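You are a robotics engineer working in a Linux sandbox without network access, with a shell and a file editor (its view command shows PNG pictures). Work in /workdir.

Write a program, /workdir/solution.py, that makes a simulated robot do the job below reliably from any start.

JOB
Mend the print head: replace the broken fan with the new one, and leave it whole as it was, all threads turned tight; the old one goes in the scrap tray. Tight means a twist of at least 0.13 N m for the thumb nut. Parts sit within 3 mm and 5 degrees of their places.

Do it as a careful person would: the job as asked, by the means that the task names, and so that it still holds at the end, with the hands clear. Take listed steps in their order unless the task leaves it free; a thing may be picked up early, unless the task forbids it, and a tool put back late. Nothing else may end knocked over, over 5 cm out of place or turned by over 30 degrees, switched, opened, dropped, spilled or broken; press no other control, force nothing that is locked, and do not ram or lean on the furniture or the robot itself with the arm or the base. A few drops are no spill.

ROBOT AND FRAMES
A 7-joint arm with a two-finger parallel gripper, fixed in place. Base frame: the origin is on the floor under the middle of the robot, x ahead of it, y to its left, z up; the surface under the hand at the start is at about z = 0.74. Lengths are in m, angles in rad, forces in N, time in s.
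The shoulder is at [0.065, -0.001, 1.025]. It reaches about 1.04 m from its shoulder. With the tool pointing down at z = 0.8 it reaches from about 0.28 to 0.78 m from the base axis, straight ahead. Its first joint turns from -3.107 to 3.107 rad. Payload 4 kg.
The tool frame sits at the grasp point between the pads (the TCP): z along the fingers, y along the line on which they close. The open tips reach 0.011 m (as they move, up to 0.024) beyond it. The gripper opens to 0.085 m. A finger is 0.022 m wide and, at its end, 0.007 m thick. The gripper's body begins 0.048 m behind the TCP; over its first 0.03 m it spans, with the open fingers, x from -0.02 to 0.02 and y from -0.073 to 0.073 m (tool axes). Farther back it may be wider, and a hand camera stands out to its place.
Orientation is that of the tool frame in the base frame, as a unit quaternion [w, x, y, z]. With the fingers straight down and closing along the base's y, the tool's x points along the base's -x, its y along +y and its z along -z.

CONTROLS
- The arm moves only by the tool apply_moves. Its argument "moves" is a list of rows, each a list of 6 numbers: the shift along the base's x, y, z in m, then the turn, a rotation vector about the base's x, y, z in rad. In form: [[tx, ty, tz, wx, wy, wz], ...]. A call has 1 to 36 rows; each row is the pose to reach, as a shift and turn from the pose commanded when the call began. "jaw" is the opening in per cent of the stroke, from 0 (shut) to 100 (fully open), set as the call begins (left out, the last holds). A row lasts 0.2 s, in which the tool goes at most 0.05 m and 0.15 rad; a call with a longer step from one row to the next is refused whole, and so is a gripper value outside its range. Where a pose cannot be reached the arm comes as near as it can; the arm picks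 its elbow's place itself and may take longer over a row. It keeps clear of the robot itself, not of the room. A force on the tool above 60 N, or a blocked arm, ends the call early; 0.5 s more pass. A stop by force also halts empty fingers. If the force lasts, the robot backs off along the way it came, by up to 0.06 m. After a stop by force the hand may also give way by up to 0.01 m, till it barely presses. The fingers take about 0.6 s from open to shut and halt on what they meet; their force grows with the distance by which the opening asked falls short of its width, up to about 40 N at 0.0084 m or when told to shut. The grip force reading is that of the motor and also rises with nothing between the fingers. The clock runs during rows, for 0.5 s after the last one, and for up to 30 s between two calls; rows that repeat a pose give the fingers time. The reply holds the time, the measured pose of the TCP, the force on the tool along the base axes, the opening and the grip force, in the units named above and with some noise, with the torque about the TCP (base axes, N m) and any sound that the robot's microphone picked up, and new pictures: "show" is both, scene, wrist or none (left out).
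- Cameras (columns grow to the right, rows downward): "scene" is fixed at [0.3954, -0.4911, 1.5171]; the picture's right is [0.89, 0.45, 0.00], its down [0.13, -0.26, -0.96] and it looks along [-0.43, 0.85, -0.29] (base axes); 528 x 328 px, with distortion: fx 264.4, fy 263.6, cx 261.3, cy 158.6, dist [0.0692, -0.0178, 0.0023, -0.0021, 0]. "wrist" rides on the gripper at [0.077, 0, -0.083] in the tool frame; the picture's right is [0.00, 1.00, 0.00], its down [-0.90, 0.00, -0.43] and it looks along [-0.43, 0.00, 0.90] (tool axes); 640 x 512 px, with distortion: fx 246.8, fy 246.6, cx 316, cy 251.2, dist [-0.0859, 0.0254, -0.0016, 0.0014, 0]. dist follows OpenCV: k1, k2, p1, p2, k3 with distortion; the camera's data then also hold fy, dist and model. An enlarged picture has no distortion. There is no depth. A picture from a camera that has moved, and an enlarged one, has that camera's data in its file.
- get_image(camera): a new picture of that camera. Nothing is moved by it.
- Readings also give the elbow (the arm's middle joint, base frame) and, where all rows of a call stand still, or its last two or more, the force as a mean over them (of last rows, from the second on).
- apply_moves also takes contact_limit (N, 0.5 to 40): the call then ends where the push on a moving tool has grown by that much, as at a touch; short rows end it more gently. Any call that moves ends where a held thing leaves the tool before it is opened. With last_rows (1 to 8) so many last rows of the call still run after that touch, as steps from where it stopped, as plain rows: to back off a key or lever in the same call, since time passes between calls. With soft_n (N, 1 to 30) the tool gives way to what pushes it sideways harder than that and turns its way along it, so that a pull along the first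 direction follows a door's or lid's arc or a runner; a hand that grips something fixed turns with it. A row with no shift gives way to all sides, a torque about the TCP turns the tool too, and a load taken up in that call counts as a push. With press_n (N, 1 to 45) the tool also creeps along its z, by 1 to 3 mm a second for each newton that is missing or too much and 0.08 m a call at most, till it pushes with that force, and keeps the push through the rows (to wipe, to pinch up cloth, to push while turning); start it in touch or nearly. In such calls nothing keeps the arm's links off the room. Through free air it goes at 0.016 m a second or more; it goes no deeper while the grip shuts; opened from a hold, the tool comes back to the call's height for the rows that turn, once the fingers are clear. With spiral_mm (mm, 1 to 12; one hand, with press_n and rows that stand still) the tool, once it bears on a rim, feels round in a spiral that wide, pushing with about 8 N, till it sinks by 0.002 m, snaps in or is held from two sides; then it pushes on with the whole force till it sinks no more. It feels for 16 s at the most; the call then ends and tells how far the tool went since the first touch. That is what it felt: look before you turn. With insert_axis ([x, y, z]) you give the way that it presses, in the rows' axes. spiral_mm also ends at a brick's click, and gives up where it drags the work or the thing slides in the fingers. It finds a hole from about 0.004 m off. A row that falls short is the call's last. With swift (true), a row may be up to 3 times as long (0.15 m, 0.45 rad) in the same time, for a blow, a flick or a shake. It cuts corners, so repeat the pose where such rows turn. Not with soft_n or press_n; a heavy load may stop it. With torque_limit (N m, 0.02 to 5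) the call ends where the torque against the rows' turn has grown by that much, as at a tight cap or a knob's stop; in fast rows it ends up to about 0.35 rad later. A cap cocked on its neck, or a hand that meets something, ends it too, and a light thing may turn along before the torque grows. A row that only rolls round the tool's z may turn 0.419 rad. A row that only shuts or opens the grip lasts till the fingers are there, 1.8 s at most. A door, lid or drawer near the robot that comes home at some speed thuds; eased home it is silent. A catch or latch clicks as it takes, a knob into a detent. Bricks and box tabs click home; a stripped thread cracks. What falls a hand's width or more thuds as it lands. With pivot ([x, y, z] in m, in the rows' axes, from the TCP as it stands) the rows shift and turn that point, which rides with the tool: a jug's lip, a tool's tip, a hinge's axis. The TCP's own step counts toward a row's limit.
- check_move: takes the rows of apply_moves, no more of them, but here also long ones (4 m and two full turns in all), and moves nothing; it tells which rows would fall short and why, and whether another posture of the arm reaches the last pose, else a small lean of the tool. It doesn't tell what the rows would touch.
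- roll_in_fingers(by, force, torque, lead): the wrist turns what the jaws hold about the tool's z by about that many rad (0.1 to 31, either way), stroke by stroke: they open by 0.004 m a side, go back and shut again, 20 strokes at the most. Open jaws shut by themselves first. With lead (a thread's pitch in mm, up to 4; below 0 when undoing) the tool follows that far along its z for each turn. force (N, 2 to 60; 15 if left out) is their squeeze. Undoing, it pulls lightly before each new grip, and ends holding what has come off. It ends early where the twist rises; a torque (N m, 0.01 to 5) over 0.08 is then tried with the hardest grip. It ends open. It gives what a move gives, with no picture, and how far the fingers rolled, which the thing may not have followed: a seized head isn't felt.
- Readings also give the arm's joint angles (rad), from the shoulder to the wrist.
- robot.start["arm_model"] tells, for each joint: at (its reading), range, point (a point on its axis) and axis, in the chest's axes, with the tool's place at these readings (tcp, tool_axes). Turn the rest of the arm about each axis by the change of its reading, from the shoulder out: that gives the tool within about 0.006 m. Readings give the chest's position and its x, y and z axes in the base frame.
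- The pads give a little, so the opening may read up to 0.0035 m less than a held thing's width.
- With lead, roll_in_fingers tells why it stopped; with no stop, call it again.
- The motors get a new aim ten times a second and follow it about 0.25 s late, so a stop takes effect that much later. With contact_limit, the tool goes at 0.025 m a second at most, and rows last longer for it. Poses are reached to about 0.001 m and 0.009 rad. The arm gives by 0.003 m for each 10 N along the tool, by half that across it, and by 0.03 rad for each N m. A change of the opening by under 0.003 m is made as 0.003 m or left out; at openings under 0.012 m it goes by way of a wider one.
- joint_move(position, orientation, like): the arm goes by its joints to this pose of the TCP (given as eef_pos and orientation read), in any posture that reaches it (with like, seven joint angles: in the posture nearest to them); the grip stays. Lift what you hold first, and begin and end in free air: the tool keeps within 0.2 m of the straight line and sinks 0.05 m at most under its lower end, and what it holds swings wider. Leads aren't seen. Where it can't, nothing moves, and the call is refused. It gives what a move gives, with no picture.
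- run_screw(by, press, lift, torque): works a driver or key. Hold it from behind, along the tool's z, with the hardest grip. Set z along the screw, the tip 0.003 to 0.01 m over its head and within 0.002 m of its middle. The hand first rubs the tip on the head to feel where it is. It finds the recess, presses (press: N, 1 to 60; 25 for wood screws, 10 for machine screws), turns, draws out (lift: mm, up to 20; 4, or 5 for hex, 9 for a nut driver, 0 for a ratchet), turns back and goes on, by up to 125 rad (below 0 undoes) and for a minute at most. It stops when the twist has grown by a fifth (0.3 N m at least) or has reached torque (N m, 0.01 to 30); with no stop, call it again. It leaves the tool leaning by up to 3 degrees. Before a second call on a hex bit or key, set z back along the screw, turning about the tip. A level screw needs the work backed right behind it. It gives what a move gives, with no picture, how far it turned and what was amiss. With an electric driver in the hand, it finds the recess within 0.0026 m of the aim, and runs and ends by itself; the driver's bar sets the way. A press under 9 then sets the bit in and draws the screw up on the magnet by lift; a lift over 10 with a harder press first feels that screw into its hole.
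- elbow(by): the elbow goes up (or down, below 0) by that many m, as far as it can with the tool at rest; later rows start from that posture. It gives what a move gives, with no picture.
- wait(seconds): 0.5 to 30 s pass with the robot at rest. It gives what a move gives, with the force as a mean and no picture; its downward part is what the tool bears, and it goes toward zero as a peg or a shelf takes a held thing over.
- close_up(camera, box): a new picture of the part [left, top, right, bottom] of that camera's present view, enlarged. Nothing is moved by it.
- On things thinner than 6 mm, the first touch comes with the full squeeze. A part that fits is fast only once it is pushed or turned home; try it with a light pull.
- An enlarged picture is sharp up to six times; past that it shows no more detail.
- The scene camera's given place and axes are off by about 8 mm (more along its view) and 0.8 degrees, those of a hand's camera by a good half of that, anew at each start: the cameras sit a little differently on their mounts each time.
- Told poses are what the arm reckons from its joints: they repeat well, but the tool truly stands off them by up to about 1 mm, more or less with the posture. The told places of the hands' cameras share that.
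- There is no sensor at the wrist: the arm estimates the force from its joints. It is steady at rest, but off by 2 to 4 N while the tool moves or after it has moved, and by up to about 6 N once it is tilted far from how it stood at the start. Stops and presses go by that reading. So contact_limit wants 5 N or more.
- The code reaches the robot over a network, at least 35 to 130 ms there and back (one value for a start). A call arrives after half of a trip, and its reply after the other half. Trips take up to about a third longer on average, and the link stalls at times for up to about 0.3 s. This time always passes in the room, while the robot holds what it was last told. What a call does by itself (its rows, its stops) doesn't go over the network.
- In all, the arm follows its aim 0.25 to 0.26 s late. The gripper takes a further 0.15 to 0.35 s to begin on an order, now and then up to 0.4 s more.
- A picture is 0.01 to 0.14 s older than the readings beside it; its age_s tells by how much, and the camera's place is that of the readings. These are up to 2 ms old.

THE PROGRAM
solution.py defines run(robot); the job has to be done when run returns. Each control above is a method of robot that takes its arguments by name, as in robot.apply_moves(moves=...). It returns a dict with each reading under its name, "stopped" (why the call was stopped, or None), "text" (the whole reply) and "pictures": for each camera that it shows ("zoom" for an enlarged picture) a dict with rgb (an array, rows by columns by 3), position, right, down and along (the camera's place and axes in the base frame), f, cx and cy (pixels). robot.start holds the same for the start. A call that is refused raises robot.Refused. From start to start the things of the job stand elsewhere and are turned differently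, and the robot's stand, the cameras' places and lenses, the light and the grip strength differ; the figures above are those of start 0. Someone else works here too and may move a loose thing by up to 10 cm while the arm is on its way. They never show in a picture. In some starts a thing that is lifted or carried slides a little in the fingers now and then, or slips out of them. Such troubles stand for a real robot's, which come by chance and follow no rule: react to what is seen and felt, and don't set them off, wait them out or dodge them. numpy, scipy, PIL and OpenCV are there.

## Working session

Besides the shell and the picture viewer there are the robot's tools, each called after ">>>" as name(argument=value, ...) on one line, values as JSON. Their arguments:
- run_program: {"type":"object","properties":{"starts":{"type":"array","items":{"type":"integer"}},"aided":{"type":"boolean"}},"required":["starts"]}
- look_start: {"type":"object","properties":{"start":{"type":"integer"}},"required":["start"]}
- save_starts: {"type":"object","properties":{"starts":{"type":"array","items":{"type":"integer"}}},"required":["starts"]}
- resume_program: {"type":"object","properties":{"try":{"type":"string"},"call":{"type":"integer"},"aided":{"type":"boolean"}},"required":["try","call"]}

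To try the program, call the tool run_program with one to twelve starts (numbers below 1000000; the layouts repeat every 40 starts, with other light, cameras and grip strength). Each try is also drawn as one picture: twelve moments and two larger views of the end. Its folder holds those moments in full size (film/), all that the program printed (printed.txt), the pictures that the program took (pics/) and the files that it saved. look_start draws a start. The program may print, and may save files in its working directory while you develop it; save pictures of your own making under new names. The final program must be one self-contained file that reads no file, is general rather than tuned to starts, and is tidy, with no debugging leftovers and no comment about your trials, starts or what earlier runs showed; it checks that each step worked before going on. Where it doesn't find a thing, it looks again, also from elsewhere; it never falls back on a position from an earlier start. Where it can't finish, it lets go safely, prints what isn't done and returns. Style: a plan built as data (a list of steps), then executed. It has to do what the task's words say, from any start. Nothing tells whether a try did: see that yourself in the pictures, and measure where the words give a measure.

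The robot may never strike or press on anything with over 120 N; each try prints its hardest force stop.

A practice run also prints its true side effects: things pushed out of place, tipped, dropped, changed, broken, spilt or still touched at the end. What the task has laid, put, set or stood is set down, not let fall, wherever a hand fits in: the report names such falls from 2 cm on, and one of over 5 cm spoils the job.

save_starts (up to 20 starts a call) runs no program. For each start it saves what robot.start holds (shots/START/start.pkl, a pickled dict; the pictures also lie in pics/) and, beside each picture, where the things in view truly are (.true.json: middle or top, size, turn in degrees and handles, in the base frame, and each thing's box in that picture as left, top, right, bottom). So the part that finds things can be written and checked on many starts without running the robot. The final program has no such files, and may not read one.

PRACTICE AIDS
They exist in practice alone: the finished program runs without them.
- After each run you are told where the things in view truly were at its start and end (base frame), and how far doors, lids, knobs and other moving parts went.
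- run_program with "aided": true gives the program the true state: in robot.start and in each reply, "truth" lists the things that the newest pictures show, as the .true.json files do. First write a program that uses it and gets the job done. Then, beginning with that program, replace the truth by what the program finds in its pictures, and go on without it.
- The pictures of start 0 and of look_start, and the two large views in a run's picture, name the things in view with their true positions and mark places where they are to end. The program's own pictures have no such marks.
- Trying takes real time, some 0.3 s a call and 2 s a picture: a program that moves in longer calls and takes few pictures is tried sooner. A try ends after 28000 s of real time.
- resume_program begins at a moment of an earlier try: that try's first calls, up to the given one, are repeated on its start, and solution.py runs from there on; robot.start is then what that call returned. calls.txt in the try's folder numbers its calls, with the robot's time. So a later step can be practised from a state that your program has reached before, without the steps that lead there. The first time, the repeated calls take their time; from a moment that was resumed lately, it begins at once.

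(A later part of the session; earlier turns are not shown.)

View /workdir/pics/a.png

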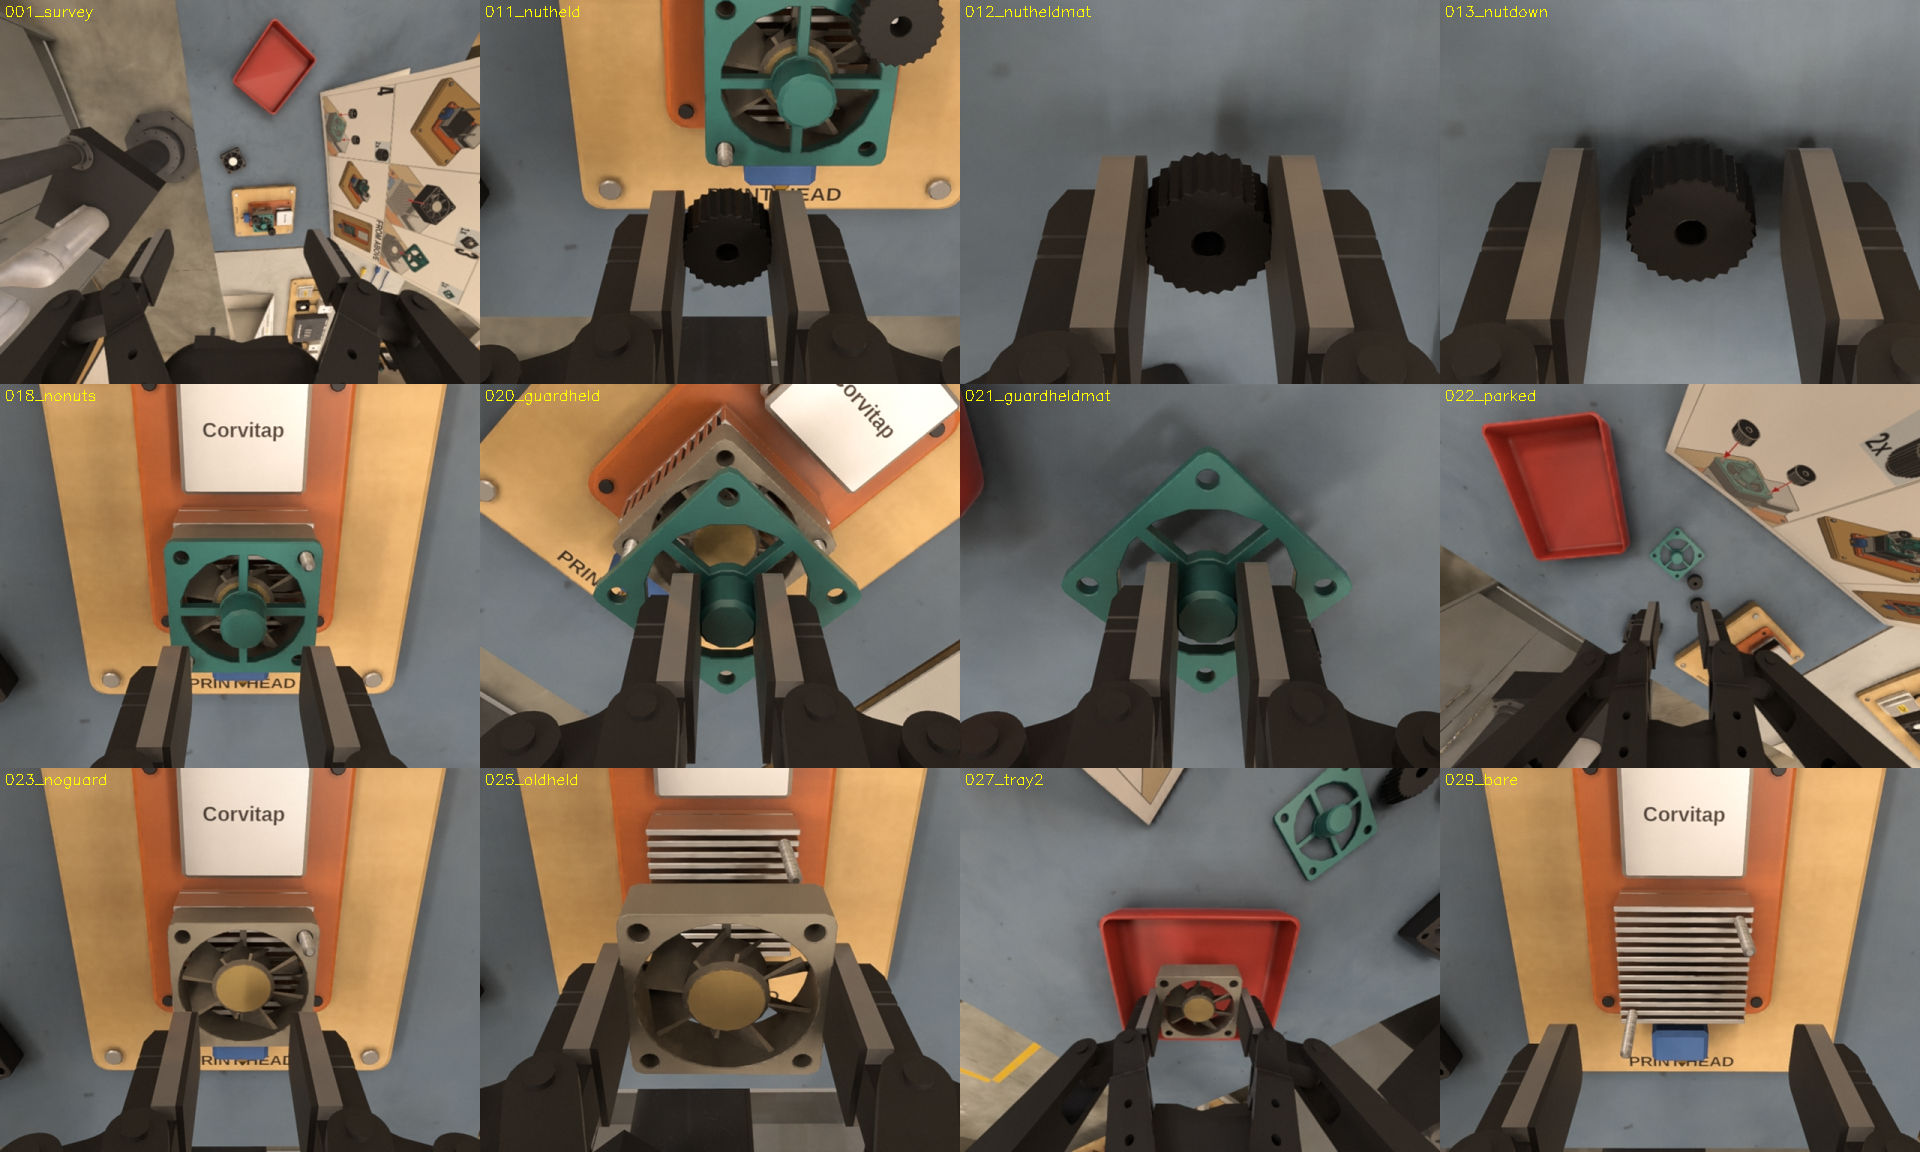

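View /workdir/pics/b.png

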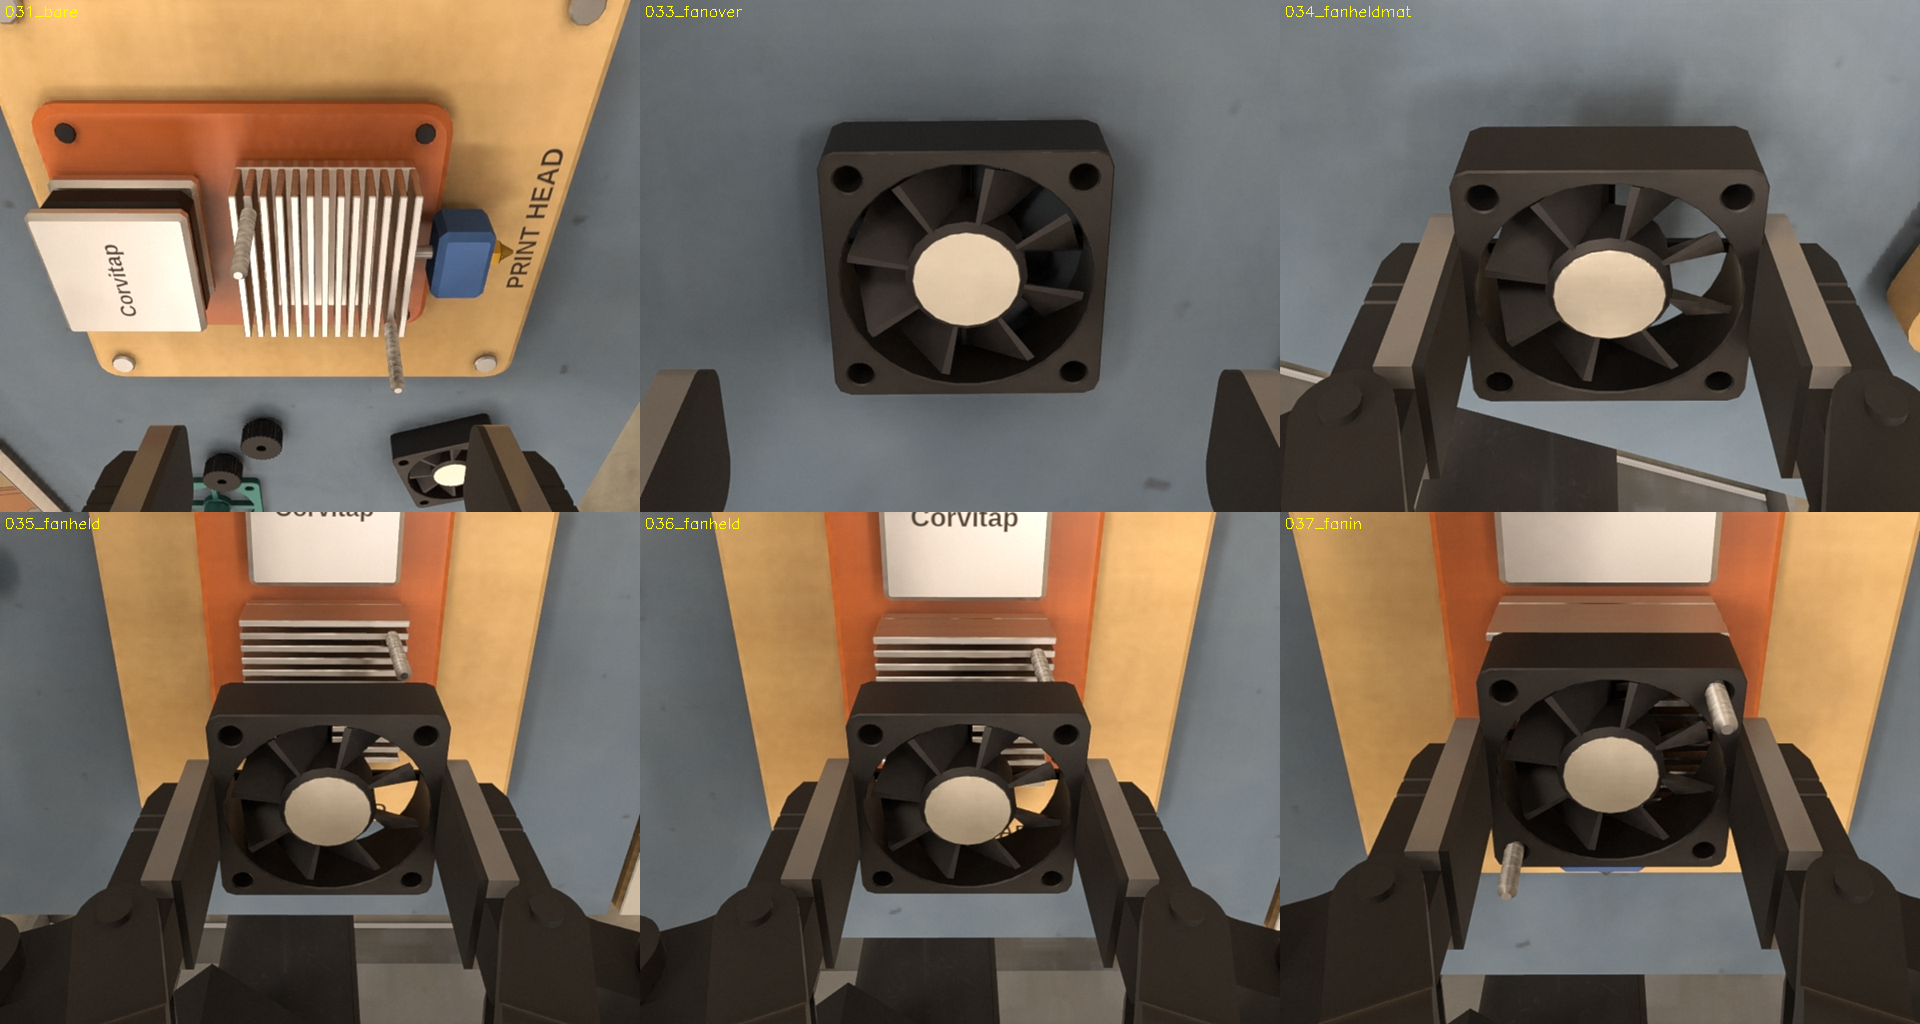

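```bash
cd /workdir; cat > dev/vis0.py <<'EOF'
import numpy as np, cv2, pickle, glob
from scipy.spatial.transform import Rotation as Rot
from scipy.optimize import least_squares
UP=np.array([0,0,1.])
def rot(v): return Rot.from_rotvec(v).as_matrix()
def load(pat): return [pickle.load(open(f,'rb')) for f in sorted(glob.glob(pat))]
class View:
    def __init__(s,pic,mount=np.zeros(6)):
        s.pic=pic; s.rgb=pic['rgb']
        u,_,vt=np.linalg.svd(np.c_[pic['right'],pic['down'],pic['along']]); s.R0=u@vt; s.p0=np.array(pic['position'])
        s.f=np.array([pic['f'],pic.get('fy',pic['f'])]); s.c=np.array([pic['cx'],pic['cy']]); s.dist=np.array(pic.get('dist',np.zeros(5)),float)
        s.log=cv2.GaussianBlur(np.log(s.rgb.astype(np.float32)+12),(0,0),0.8)
        s.set(mount)
    def set(s,m): s.p=s.p0+s.R0@m[:3]; s.R=s.R0@rot(m[3:6])
    def project(s,P):
        Q=(P-s.p)@s.R; z=np.maximum(Q[...,2],1e-3); x=Q[...,0]/z; y=Q[...,1]/z
        k1,k2,p1,p2,k3=s.dist; r2=x*x+y*y; c=1+r2*(k1+r2*(k2+r2*k3))
        return np.stack([x*c+2*p1*x*y+p2*(r2+2*x*x),y*c+p1*(r2+2*y*y)+2*p2*x*y],-1)*s.f+s.c
    def ray(s,uv):
        n=cv2.undistortPoints(((np.array(uv,float).reshape(-1,1,2)-s.c)/s.f),np.eye(3),s.dist).reshape(-1,2)
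        return np.c_[n,np.ones(len(n))]@s.R.T
    def on_plane(s,uv,z):
        d=s.ray(uv); return s.p+d*((z-s.p[2])/d[:,2:])
    def ortho(s,R,o,half,res):
        g=np.arange(-half,half,res)+res/2; X,Y=np.meshgrid(g,-g)
        uv=s.project(o+np.stack([X,Y,0*X],-1)@R.T).astype(np.float32)
        return cv2.remap(s.rgb,uv[...,0],uv[...,1],cv2.INTER_CUBIC)
EOF
cat > dev/t1.py <<'EOF'
import sys; sys.path.insert(0,'dev')
from vis0 import *
ps=load('runs/010_start0/*_cal.pkl')
H=np.array([0.41012,0.35355,0.74]); Rh=rot(UP*np.radians(-45))
ims=[]
for p in ps:
    v=View(p); im=v.rgb[:,:,::-1].copy()
    for x,y in [(20,20),(-20,20),(20,-20),(-20,-20),(0,0)]:
        uv=v.project(H+Rh@[x*1e-3,y*1e-3,0.063]); cv2.circle(im,tuple(np.int32(uv)),2,(0,0,255),-1)
    ims.append(im)
cv2.imwrite('pics/a.png',cv2.resize(np.vstack([np.hstack(ims[:4]),np.hstack(ims[4:])]),None,fx=0.75,fy=0.75,interpolation=cv2.INTER_AREA))
EOF
python3 dev/t1.py
```

```text
(no output)
```

View /workdir/pics/a.png

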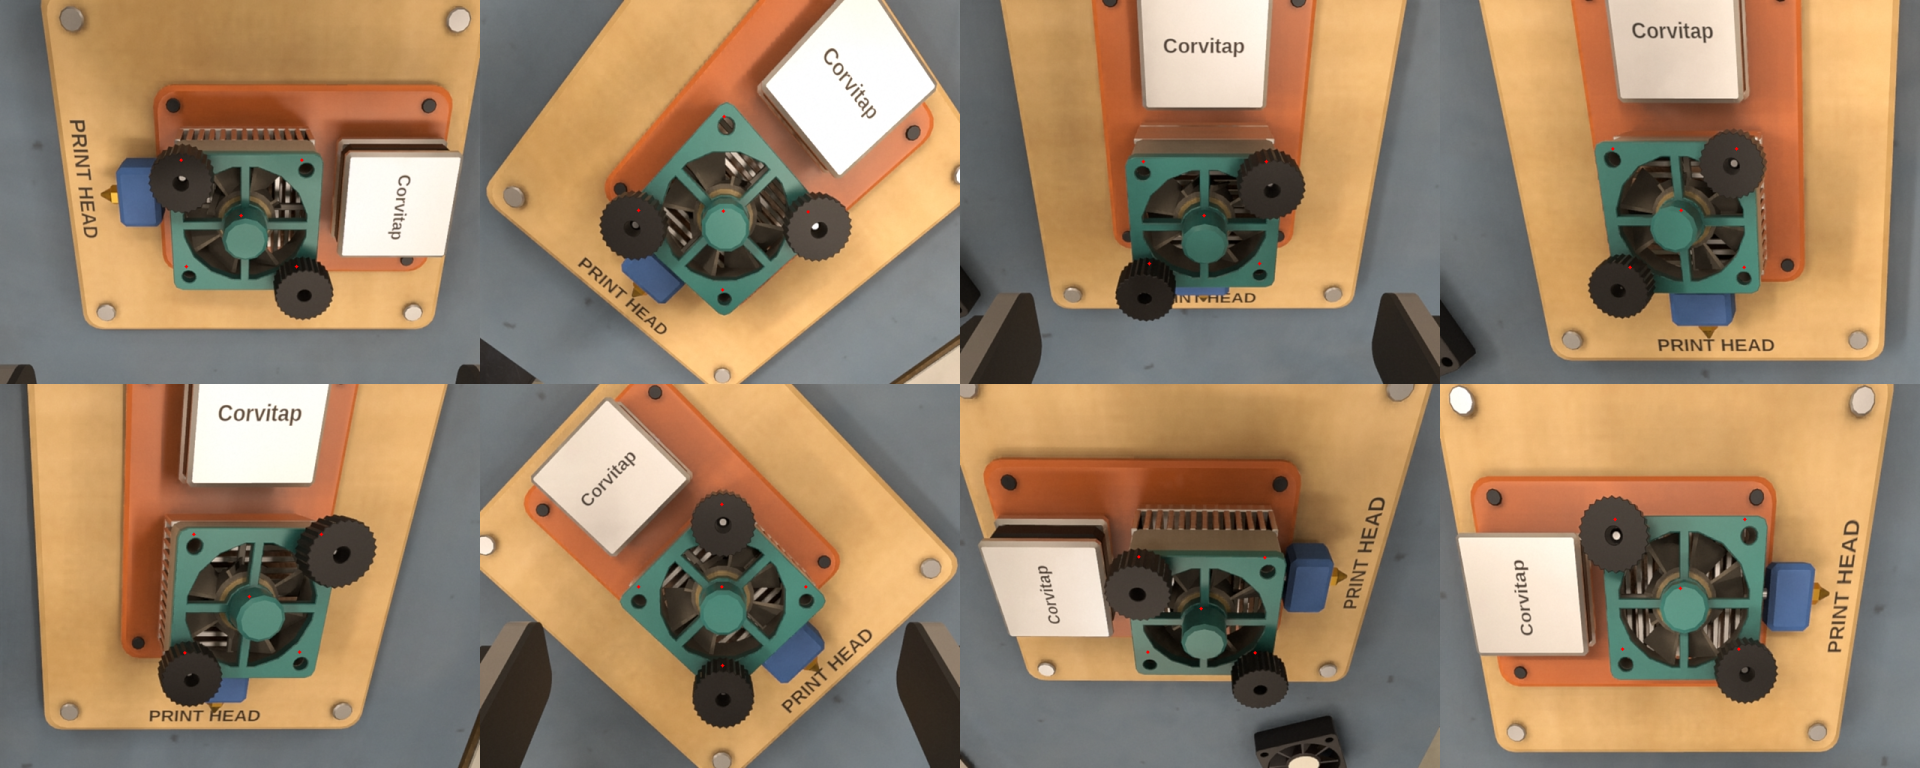

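```bash
cd /workdir; cat >> dev/vis0.py <<'EOF'

def circle(x,y,z,r,n):
    a=(np.arange(n)+.5)*2*np.pi/n
    return np.c_[x+r*np.cos(a),y+r*np.sin(a),np.full(n,z)],np.c_[-np.sin(a),np.cos(a),0*a]
def line(a,b,n):
    a=np.array(a,float); b=np.array(b,float); k=(np.arange(n)+.5)/n
    return a+np.outer(k,b-a),np.tile((b-a)/np.linalg.norm(b-a),(n,1))
def rect(x0,x1,y0,y1,z,cut,n):
    L=[line((x0+cut,y0,z),(x1-cut,y0,z),n),line((x1,y0+cut,z),(x1,y1-cut,z),n),line((x1-cut,y1,z),(x0+cut,y1,z),n),line((x0,y1-cut,z),(x0,y0+cut,z),n)]
    return np.vstack([l[0] for l in L]),np.vstack([l[1] for l in L])
def edges(*parts):
    """(points mm, tangents), cue: colour direction that is higher inside (left of tangent seen from above)"""
    return (np.vstack([p[0][0] for p in parts])*1e-3,np.vstack([p[0][1] for p in parts]),np.vstack([np.tile(p[1],(len(p[0][0]),1)) for p in parts]))
TEAL=np.array([-1,1,0.])*.7; DARK=-np.ones(3)/2; LIGHT=-DARK; ORANGE=np.array([1,-1,0.])*1.5; WOOD=np.array([1,0,-1.])*.7
def normals(v,P,T):
    uv=v.project(P); t=v.project(P+T*1e-4)-uv; t/=np.linalg.norm(t,axis=1,keepdims=True)+1e-12
    return uv,np.c_[t[:,1],-t[:,0]],t
def sample(img,uv):
    s=uv.shape[:-1]; q=uv.reshape(-1,2).astype(np.float32); n=len(q); pad=(-n)%1024
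    q=np.vstack([q,np.zeros((pad,2),np.float32)]).reshape(-1,1024,2)
    return cv2.remap(img,q[...,0],q[...,1],cv2.INTER_LINEAR,borderMode=cv2.BORDER_REPLICATE).reshape(-1,3)[:n].reshape(*s,3)
def match(v,P,T,C,reach):
    uv,n,t=normals(v,P,T); o=np.arange(-reach-2,reach+3.)
    q=uv[:,None,None]+o[None,:,None,None]*n[:,None,None]+np.array([-1.5,0,1.5])[None,None,:,None]*t[:,None,None]
    prof=np.einsum('nkc,nc->nk',sample(v.log,q).mean(2),C); g=prof[:,2:]-prof[:,:-2]; o=o[1:-1]
    peak=(g[:,1:-1]>=g[:,2:])&(g[:,1:-1]>g[:,:-2])
    sc=np.where(peak,g[:,1:-1],0)*np.exp(-.5*(o[1:-1]/reach)**2); k=sc.argmax(1)+1; i=np.arange(len(P))
    a,b,c=g[i,k-1],g[i,k],g[i,k+1]; d=o[k]+np.clip(.5*(a-c)/np.minimum(a-2*b+c,-1e-6),-.5,.5)
    h,w=v.rgb.shape[:2]; ok=(sc.max(1)>0.04)&(uv>4).all(1)&(uv<[w-5,h-5]).all(1)
    return uv+n*d[:,None],n,ok*np.minimum(b,0.25)/0.25
def shift_search(v,P,T,C,reach,step=2):
    uv,n,t=normals(v,P,T); g=np.arange(-reach,reach+1,step); S=np.stack(np.meshgrid(g,g),-1).reshape(-1,2)
    q=uv[None]+S[:,None]; d=np.einsum('snc,nc->sn',sample(v.log,q+n*2.5)-sample(v.log,q-n*2.5),C)
    sc=np.clip(d,-.1,.4).mean(1); return S[sc.argmax()],sc.max()
def draw(v,P,W=None,col=(0,0,255),im=None):
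    im=v.rgb[:,:,::-1].copy() if im is None else im
    for i,q in enumerate(v.project(P)):
        cv2.circle(im,tuple(np.int32(np.clip(q,-1e4,1e4)*16)),12,col if W is None or W[i]>0 else (255,0,255),-1,cv2.LINE_AA,4)
    return im
def mont(ims,cols,sc=1,out='pics/a.png'):
    ims=list(ims)
    while len(ims)%cols: ims.append(0*ims[0])
    cv2.imwrite(out,cv2.resize(np.vstack([np.hstack(ims[i:i+cols]) for i in range(0,len(ims),cols)]),None,fx=sc,fy=sc,interpolation=cv2.INTER_AREA))
EOF
cat > dev/t2.py <<'EOF'
import sys; sys.path.insert(0,'dev')
from vis0 import *
np.set_printoptions(precision=2,suppress=True,linewidth=150)
vs=[View(p) for p in load('runs/010_start0/*_cal.pkl')]
H=np.array([0.41012,0.35355,0.74]); Rh=rot(UP*np.radians(-45))
P,T,C=edges((rect(-25.2,25.2,-25.2,25.2,63,5,12),TEAL),(circle(-20,20,63,2.5,12),-TEAL),(circle(20,-20,63,2.5,12),-TEAL))
P=H+P@Rh.T; T=T@Rh.T
obs=[]
for v in vs:
    S,sc=shift_search(v,P,T,C,30); print(S,sc); obs.append(v.project(P)+S)
def r0(m):
    for v in vs: v.set(m*1e-3)
    return np.concatenate([(v.project(P)-o).ravel() for v,o in zip(vs,obs)]+[m/5])
m=least_squares(r0,np.zeros(6)).x; print(m)
for reach in (6,4,3,3):
    r0(m); M=[match(v,P,T,C,reach) for v in vs]
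    def r1(m):
        for v in vs: v.set(m*1e-3)
        return np.concatenate([((v.project(P)-q)*n).sum(1)*w for v,(q,n,w) in zip(vs,M)]+[m/50])
    s=least_squares(r1,m,loss='cauchy',f_scale=0.7); m=s.x; print(m,np.median(abs(s.fun[s.fun!=0])))
r1(m); np.save('dev/m0.npy',m*1e-3)
ims=[]
def grid(im,half,res):
    im=im[:,:,::-1].copy()
    for g in range(-100,101,10):
        k=int((g*1e-3+half)/res); n=len(im)
        cv2.line(im,(k,0),(k,8),(0,0,0),1); cv2.putText(im,str(g),(k-10,20),0,0.35,(255,0,0),1)
        cv2.line(im,(0,n-k),(8,n-k),(0,0,0),1); cv2.putText(im,str(g),(10,n-k+4),0,0.35,(255,0,0),1)
    return im
# plane sweep: heights of board, plate, motor
for name,(x,y,half) in dict(board=(0,-62,0.012),plate=(-30,60,0.008),plate2=(30,-30,0.006),motor=(0,55,0.015),screw=(62,-60,0.008)).items():
    best=[]
    for z in np.arange(0,70,0.5):
        o=H+Rh@[x*1e-3,y*1e-3,z*1e-3]; L=[]
        for v in vs:
            uv=v.project(o)
            if (uv>40).all() and (uv<[600,472]).all():
                a=cv2.cvtColor(v.ortho(Rh,o,half,0.0003),cv2.COLOR_RGB2GRAY).astype(float); a-=a.mean(); L.append(a/np.linalg.norm(a))
        if len(L)>2: best.append(((np.linalg.norm(np.mean(L,0))**2*len(L)-1)/(len(L)-1),z,len(L)))
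    print(name,sorted(best)[-2:])
mont([grid(vs[0].ortho(Rh,H+UP*0.012,0.11,0.00025),0.11,0.00025),grid(vs[7].ortho(Rh,H+UP*0.018,0.11,0.00025),0.11,0.00025)],2)
EOF
python3 dev/t2.py
```

```text
[ 4 12] 0.16427882578637865
[ 2 12] 0.2637298372056749
[ 0 16] 0.18390327394008635
[ 0 14] 0.256416666507721
[ 0 14] 0.20689859224690332
[ 0 18] 0.2474552366468641
[ 2 10] 0.12122455272409649
[ 4 20] 0.2883002754714754
[-0.64 -3.39  0.41  1.81  1.72 -1.44]
[-0.27 -2.25  2.83  9.39 -0.11 -5.42] 1.4058294708681416
[-0.16 -2.62  3.02  7.64 -1.03 -4.71] 0.9501876475850466
[-0.13 -2.84  3.13  6.64 -1.51 -4.07] 0.8251560309685795
[-0.11 -2.92  3.18  6.27 -1.7  -3.93] 0.7694397692952208
board [(np.float64(0.5367271308835477), np.float64(18.0), 8), (np.float64(0.5449838210595171), np.float64(18.5), 8)]
plate [(np.float64(0.31289806568680734), np.float64(48.5), 5), (np.float64(0.3131187770281866), np.float64(49.5), 5)]
plate2 [(np.float64(0.710776171891928), np.float64(50.5), 8), (np.float64(0.7108981684121032), np.float64(51.0), 8)]
motor [(np.float64(0.3129688812449466), np.float64(47.5), 8), (np.float64(0.32411483671846036), np.float64(48.0), 8)]
screw [(np.float64(0.7867315470187082), np.float64(17.0), 5), (np.float64(0.7884655525455269), np.float64(17.5), 5)]
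```

View /workdir/pics/a.png

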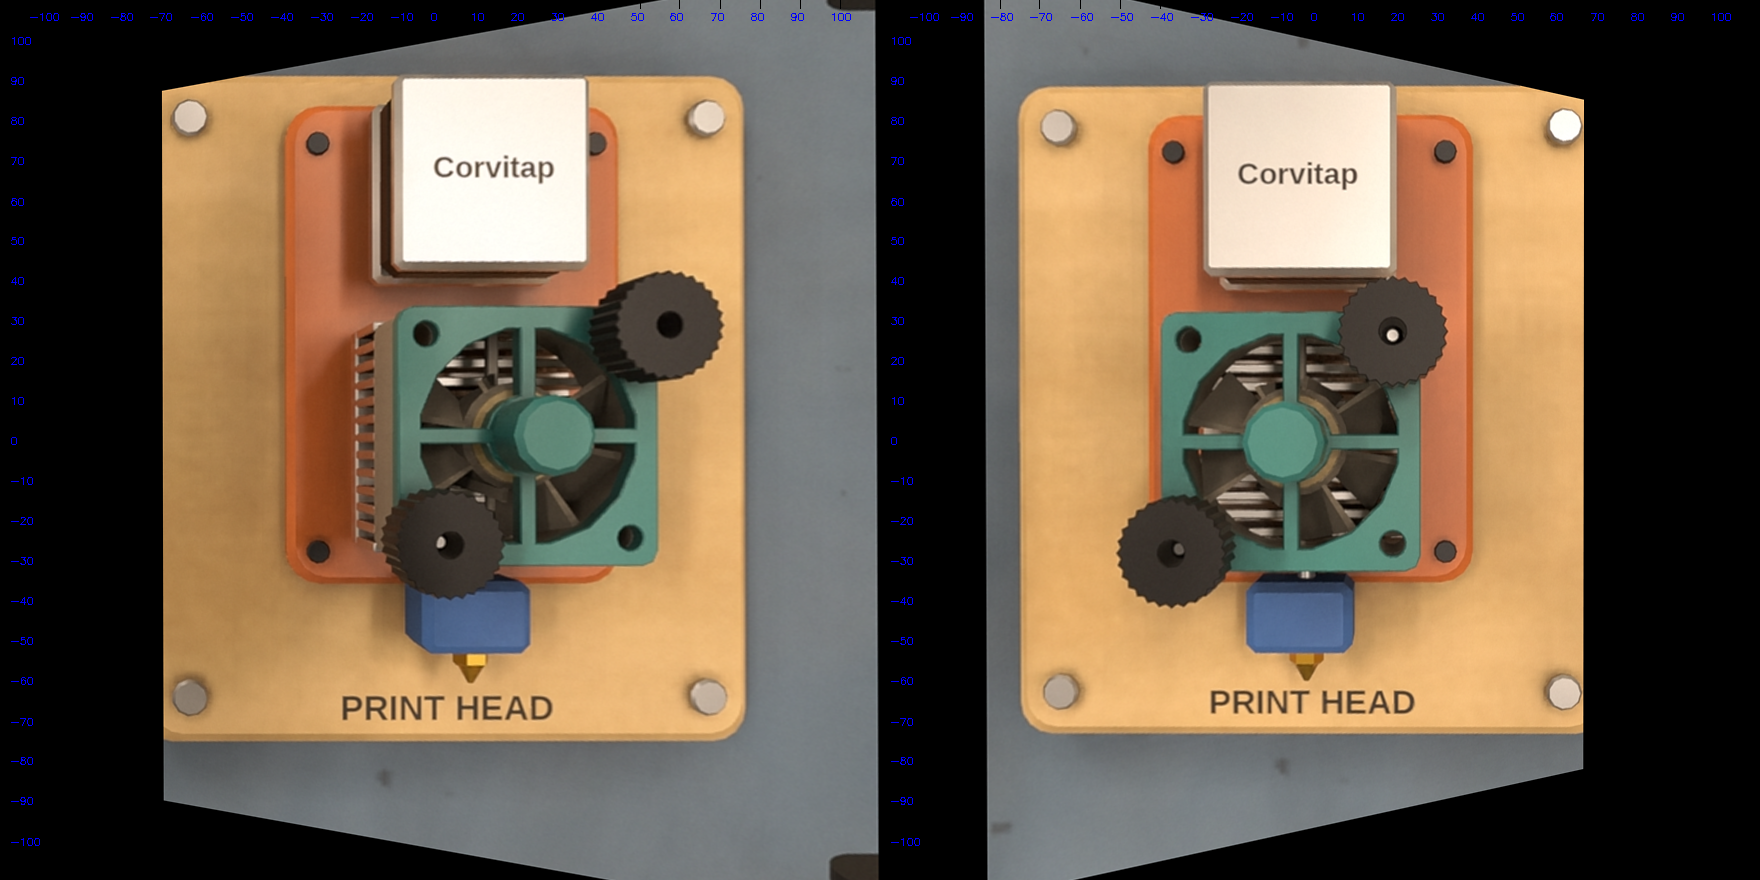

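```bash
cd /workdir; ls; ls dev runs; cat dev/lib2.py; cat dev/vis0.py
```

```text
dev
pics
runs
shots
solution.py
start0
dev:
lib0.py
lib1.py
lib2.py
m0.npy
mont.py
ortho0.py
t1.py
t2.py
vis0.py

runs:
002_start1
004_start0
005_start0
006_start0
007_start0
008_start0
009_start0
010_start0
import numpy as np, cv2, pickle
from scipy.spatial.transform import Rotation as Rot
UP=np.array([0,0,1.])
def rot(v): return Rot.from_rotvec(v).as_matrix()
def rotvec(R): return Rot.from_matrix(R).as_rotvec()
def quat_R(q): return Rot.from_quat([q[1], q[2], q[3], q[0]]).as_matrix()
def down(h): return rot(UP*h) @ np.diag([-1.,1,-1])
def wrap(a,per=2*np.pi): return (a+per/2)%per-per/2
def azimuth(p): return np.arctan2(p[1],p[0]-0.06)
def proj(pic, P):
    P = np.atleast_2d(P) - pic['position']
    x = P @ pic['right']; y = P @ pic['down']; z = P @ pic['along']
    x/=z; y/=z
    k1,k2,p1,p2,k3 = pic.get('dist', np.zeros(5))
    r2 = x*x+y*y; c = 1+k1*r2+k2*r2*r2+k3*r2**3
    xd = x*c+2*p1*x*y+p2*(r2+2*x*x); yd = y*c+p1*(r2+2*y*y)+2*p2*x*y
    return np.c_[pic['f']*xd+pic['cx'], pic.get('fy',pic['f'])*yd+pic['cy']]
def sh(r): return f"t={r['time']} p={r['eef_pos']} j={r['joint angles'][2]},{r['joint angles'][6]} F={r['ft_force']} T={r['ft_torque']} w={r['grip_width']} "+' | '.join(r['text'].split('chest axes')[-1].split('\n')[1:])
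class Arm:
    def __init__(s, robot):
        s.r=robot; s.last=robot.start; s.sync(); s.n=0
    def sync(s):
        r=s.last; s.p=np.array(r['eef_pos']); R=quat_R(r['orientation'])
        h=np.arctan2(-R[0,1],R[1,1])
        s.h=h+2*np.pi*round((r['joint angles'][6]-np.pi+azimuth(s.p)-h)/(2*np.pi))
        s.t=rotvec(R@down(s.h).T)
    def pos(s): return np.array(s.last['eef_pos'])
    def go(s,p=None,h=None,t=(0,0,0),step=0.04,hold=1,v=True,learn=True,**kw):
        p=s.p if p is None else np.array(p,float); h=s.h if h is None else h; t=np.array(t,float)
        n=int(max(1,np.ceil(np.linalg.norm(p-s.p)/step),np.ceil((abs(h-s.h)+np.linalg.norm(t-s.t))/0.14)))
        path=[(s.p+(p-s.p)*k,s.h+(h-s.h)*k,s.t+(t-s.t)*k) for k in np.minimum(1,np.arange(1,n+hold+1)/n)]
        size=36 if abs(h-s.h)<2.5 else 20
        for i in range(0,len(path),size):
            part=path[i:i+size]; R0=rot(s.t)@down(s.h)
            rows=[np.r_[a-s.p,rotvec(rot(c)@down(b)@R0.T)].tolist() for a,b,c in part]
            s.last=s.r.apply_moves(moves=rows,**kw); s.p,s.h,s.t=part[-1]
            if s.last['stopped']: s.sync(); break
        else:
            if learn:
                s.p=s.p+0.4*(s.pos()-s.p); e=rotvec(quat_R(s.last['orientation'])@(rot(s.t)@down(s.h)).T)
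                s.h+=0.5*e[2]; s.t=s.t+0.5*e*[1,1,0]
        if v: print('go',np.round(p,4),round(h,2),'err',np.round((s.pos()-p)*1e3,1),sh(s.last))
        return s.last
    def settle(s,p,h=None,**kw):
        h=s.h if h is None else h
        for k in range(4):
            s.go(p,h,v=False,**kw)
            if np.linalg.norm((s.pos()-p)[:2])<0.0004: break
        print('settle',k,np.round((s.pos()-p)*1e3,1),sh(s.last))
    def jaw(s,w):
        s.last=s.r.apply_moves(moves=[[0]*6]*2,jaw=w/0.085*100); print('jaw',sh(s.last))
    def near(s,h,p,per):
        mid=azimuth(p)-np.pi
        return mid+wrap(h-mid,per)
    def keep(s,name,rep):
        d=dict(list(rep['pictures'].values())[0]); d.update(truth=rep.get('truth'),last={k:v for k,v in s.last.items() if k not in('pictures','truth')})
        s.n+=1; pickle.dump(d,open(f'{s.n:03d}_{name}.pkl','wb')); return rep
    def shot(s,name): return s.keep(name,s.r.get_image(camera='wrist'))
    def zoom_at(s,name,P,radius):
        R=quat_R(s.last['orientation']); p=s.pos()
        cam=dict(f=246.8,cx=316,cy=251.2,dist=[-0.0859,0.0254,0,0,0],position=p+R@[0.077,0,-0.083],right=R@[0,1,0],down=R@[-0.902,0,-0.4317],along=R@[-0.4317,0,0.902])
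        c=proj(cam,P)[0]; half=max(54,1.25*radius*247/np.linalg.norm(P-cam['position']))
        c=np.clip(c,[half,half*.8],[640-half,512-half*.8])
        return s.keep(name,s.r.close_up(camera='wrist',box=[int(x) for x in [c[0]-half,c[1]-half*.8,c[0]+half,c[1]+half*.8]]))
def thing(rep,name,near=None):
    c=[t for t in rep['truth'] if t['name']==name and 'centre' in t]
    if near is not None: c.sort(key=lambda t:np.linalg.norm(np.array(t['centre'][:2])-near[:2]))
    return (np.array(c[0]['centre']),np.radians(c[0]['yaw'])) if c else None
import numpy as np, cv2, pickle, glob
from scipy.spatial.transform import Rotation as Rot
from scipy.optimize import least_squares
UP=np.array([0,0,1.])
def rot(v): return Rot.from_rotvec(v).as_matrix()
def load(pat): return [pickle.load(open(f,'rb')) for f in sorted(glob.glob(pat))]
class View:
    def __init__(s,pic,mount=np.zeros(6)):
        s.pic=pic; s.rgb=pic['rgb']
        u,_,vt=np.linalg.svd(np.c_[pic['right'],pic['down'],pic['along']]); s.R0=u@vt; s.p0=np.array(pic['position'])
        s.f=np.array([pic['f'],pic.get('fy',pic['f'])]); s.c=np.array([pic['cx'],pic['cy']]); s.dist=np.array(pic.get('dist',np.zeros(5)),float)
        s.log=cv2.GaussianBlur(np.log(s.rgb.astype(np.float32)+12),(0,0),0.8)
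        s.set(mount)
    def set(s,m): s.p=s.p0+s.R0@m[:3]; s.R=s.R0@rot(m[3:6])
    def project(s,P):
        Q=(P-s.p)@s.R; z=np.maximum(Q[...,2],1e-3); x=Q[...,0]/z; y=Q[...,1]/z
        k1,k2,p1,p2,k3=s.dist; r2=x*x+y*y; c=1+r2*(k1+r2*(k2+r2*k3))
        return np.stack([x*c+2*p1*x*y+p2*(r2+2*x*x),y*c+p1*(r2+2*y*y)+2*p2*x*y],-1)*s.f+s.c
    def ray(s,uv):
        n=cv2.undistortPoints(((np.array(uv,float).reshape(-1,1,2)-s.c)/s.f),np.eye(3),s.dist).reshape(-1,2)
        return np.c_[n,np.ones(len(n))]@s.R.T
    def on_plane(s,uv,z):
        d=s.ray(uv); return s.p+d*((z-s.p[2])/d[:,2:])
    def ortho(s,R,o,half,res):
        g=np.arange(-half,half,res)+res/2; X,Y=np.meshgrid(g,-g)
        uv=s.project(o+np.stack([X,Y,0*X],-1)@R.T).astype(np.float32)
        return cv2.remap(s.rgb,uv[...,0],uv[...,1],cv2.INTER_CUBIC)

def circle(x,y,z,r,n):
    a=(np.arange(n)+.5)*2*np.pi/n
    return np.c_[x+r*np.cos(a),y+r*np.sin(a),np.full(n,z)],np.c_[-np.sin(a),np.cos(a),0*a]
def line(a,b,n):
    a=np.array(a,float); b=np.array(b,float); k=(np.arange(n)+.5)/n
    return a+np.outer(k,b-a),np.tile((b-a)/np.linalg.norm(b-a),(n,1))
def rect(x0,x1,y0,y1,z,cut,n):
    L=[line((x0+cut,y0,z),(x1-cut,y0,z),n),line((x1,y0+cut,z),(x1,y1-cut,z),n),line((x1-cut,y1,z),(x0+cut,y1,z),n),line((x0,y1-cut,z),(x0,y0+cut,z),n)]
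    return np.vstack([l[0] for l in L]),np.vstack([l[1] for l in L])
def edges(*parts):
    """(points mm, tangents), cue: colour direction that is higher inside (left of tangent seen from above)"""
    return (np.vstack([p[0][0] for p in parts])*1e-3,np.vstack([p[0][1] for p in parts]),np.vstack([np.tile(p[1],(len(p[0][0]),1)) for p in parts]))
TEAL=np.array([-1,1,0.])*.7; DARK=-np.ones(3)/2; LIGHT=-DARK; ORANGE=np.array([1,-1,0.])*1.5; WOOD=np.array([1,0,-1.])*.7
def normals(v,P,T):
    uv=v.project(P); t=v.project(P+T*1e-4)-uv; t/=np.linalg.norm(t,axis=1,keepdims=True)+1e-12
    return uv,np.c_[t[:,1],-t[:,0]],t
def sample(img,uv):
    s=uv.shape[:-1]; q=uv.reshape(-1,2).astype(np.float32); n=len(q); pad=(-n)%1024
    q=np.vstack([q,np.zeros((pad,2),np.float32)]).reshape(-1,1024,2)
    return cv2.remap(img,q[...,0],q[...,1],cv2.INTER_LINEAR,borderMode=cv2.BORDER_REPLICATE).reshape(-1,3)[:n].reshape(*s,3)
def match(v,P,T,C,reach):
    uv,n,t=normals(v,P,T); o=np.arange(-reach-2,reach+3.)
    q=uv[:,None,None]+o[None,:,None,None]*n[:,None,None]+np.array([-1.5,0,1.5])[None,None,:,None]*t[:,None,None]
    prof=np.einsum('nkc,nc->nk',sample(v.log,q).mean(2),C); g=prof[:,2:]-prof[:,:-2]; o=o[1:-1]
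    peak=(g[:,1:-1]>=g[:,2:])&(g[:,1:-1]>g[:,:-2])
    sc=np.where(peak,g[:,1:-1],0)*np.exp(-.5*(o[1:-1]/reach)**2); k=sc.argmax(1)+1; i=np.arange(len(P))
    a,b,c=g[i,k-1],g[i,k],g[i,k+1]; d=o[k]+np.clip(.5*(a-c)/np.minimum(a-2*b+c,-1e-6),-.5,.5)
    h,w=v.rgb.shape[:2]; ok=(sc.max(1)>0.04)&(uv>4).all(1)&(uv<[w-5,h-5]).all(1)
    return uv+n*d[:,None],n,ok*np.minimum(b,0.25)/0.25
def shift_search(v,P,T,C,reach,step=2):
    uv,n,t=normals(v,P,T); g=np.arange(-reach,reach+1,step); S=np.stack(np.meshgrid(g,g),-1).reshape(-1,2)
    q=uv[None]+S[:,None]; d=np.einsum('snc,nc->sn',sample(v.log,q+n*2.5)-sample(v.log,q-n*2.5),C)
    sc=np.clip(d,-.1,.4).mean(1); return S[sc.argmax()],sc.max()
def draw(v,P,W=None,col=(0,0,255),im=None):
    im=v.rgb[:,:,::-1].copy() if im is None else im
    for i,q in enumerate(v.project(P)):
        cv2.circle(im,tuple(np.int32(np.clip(q,-1e4,1e4)*16)),12,col if W is None or W[i]>0 else (255,0,255),-1,cv2.LINE_AA,4)
    return im
def mont(ims,cols,sc=1,out='pics/a.png'):
    ims=list(ims)
    while len(ims)%cols: ims.append(0*ims[0])
    cv2.imwrite(out,cv2.resize(np.vstack([np.hstack(ims[i:i+cols]) for i in range(0,len(ims),cols)]),None,fx=sc,fy=sc,interpolation=cv2.INTER_AREA))
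```

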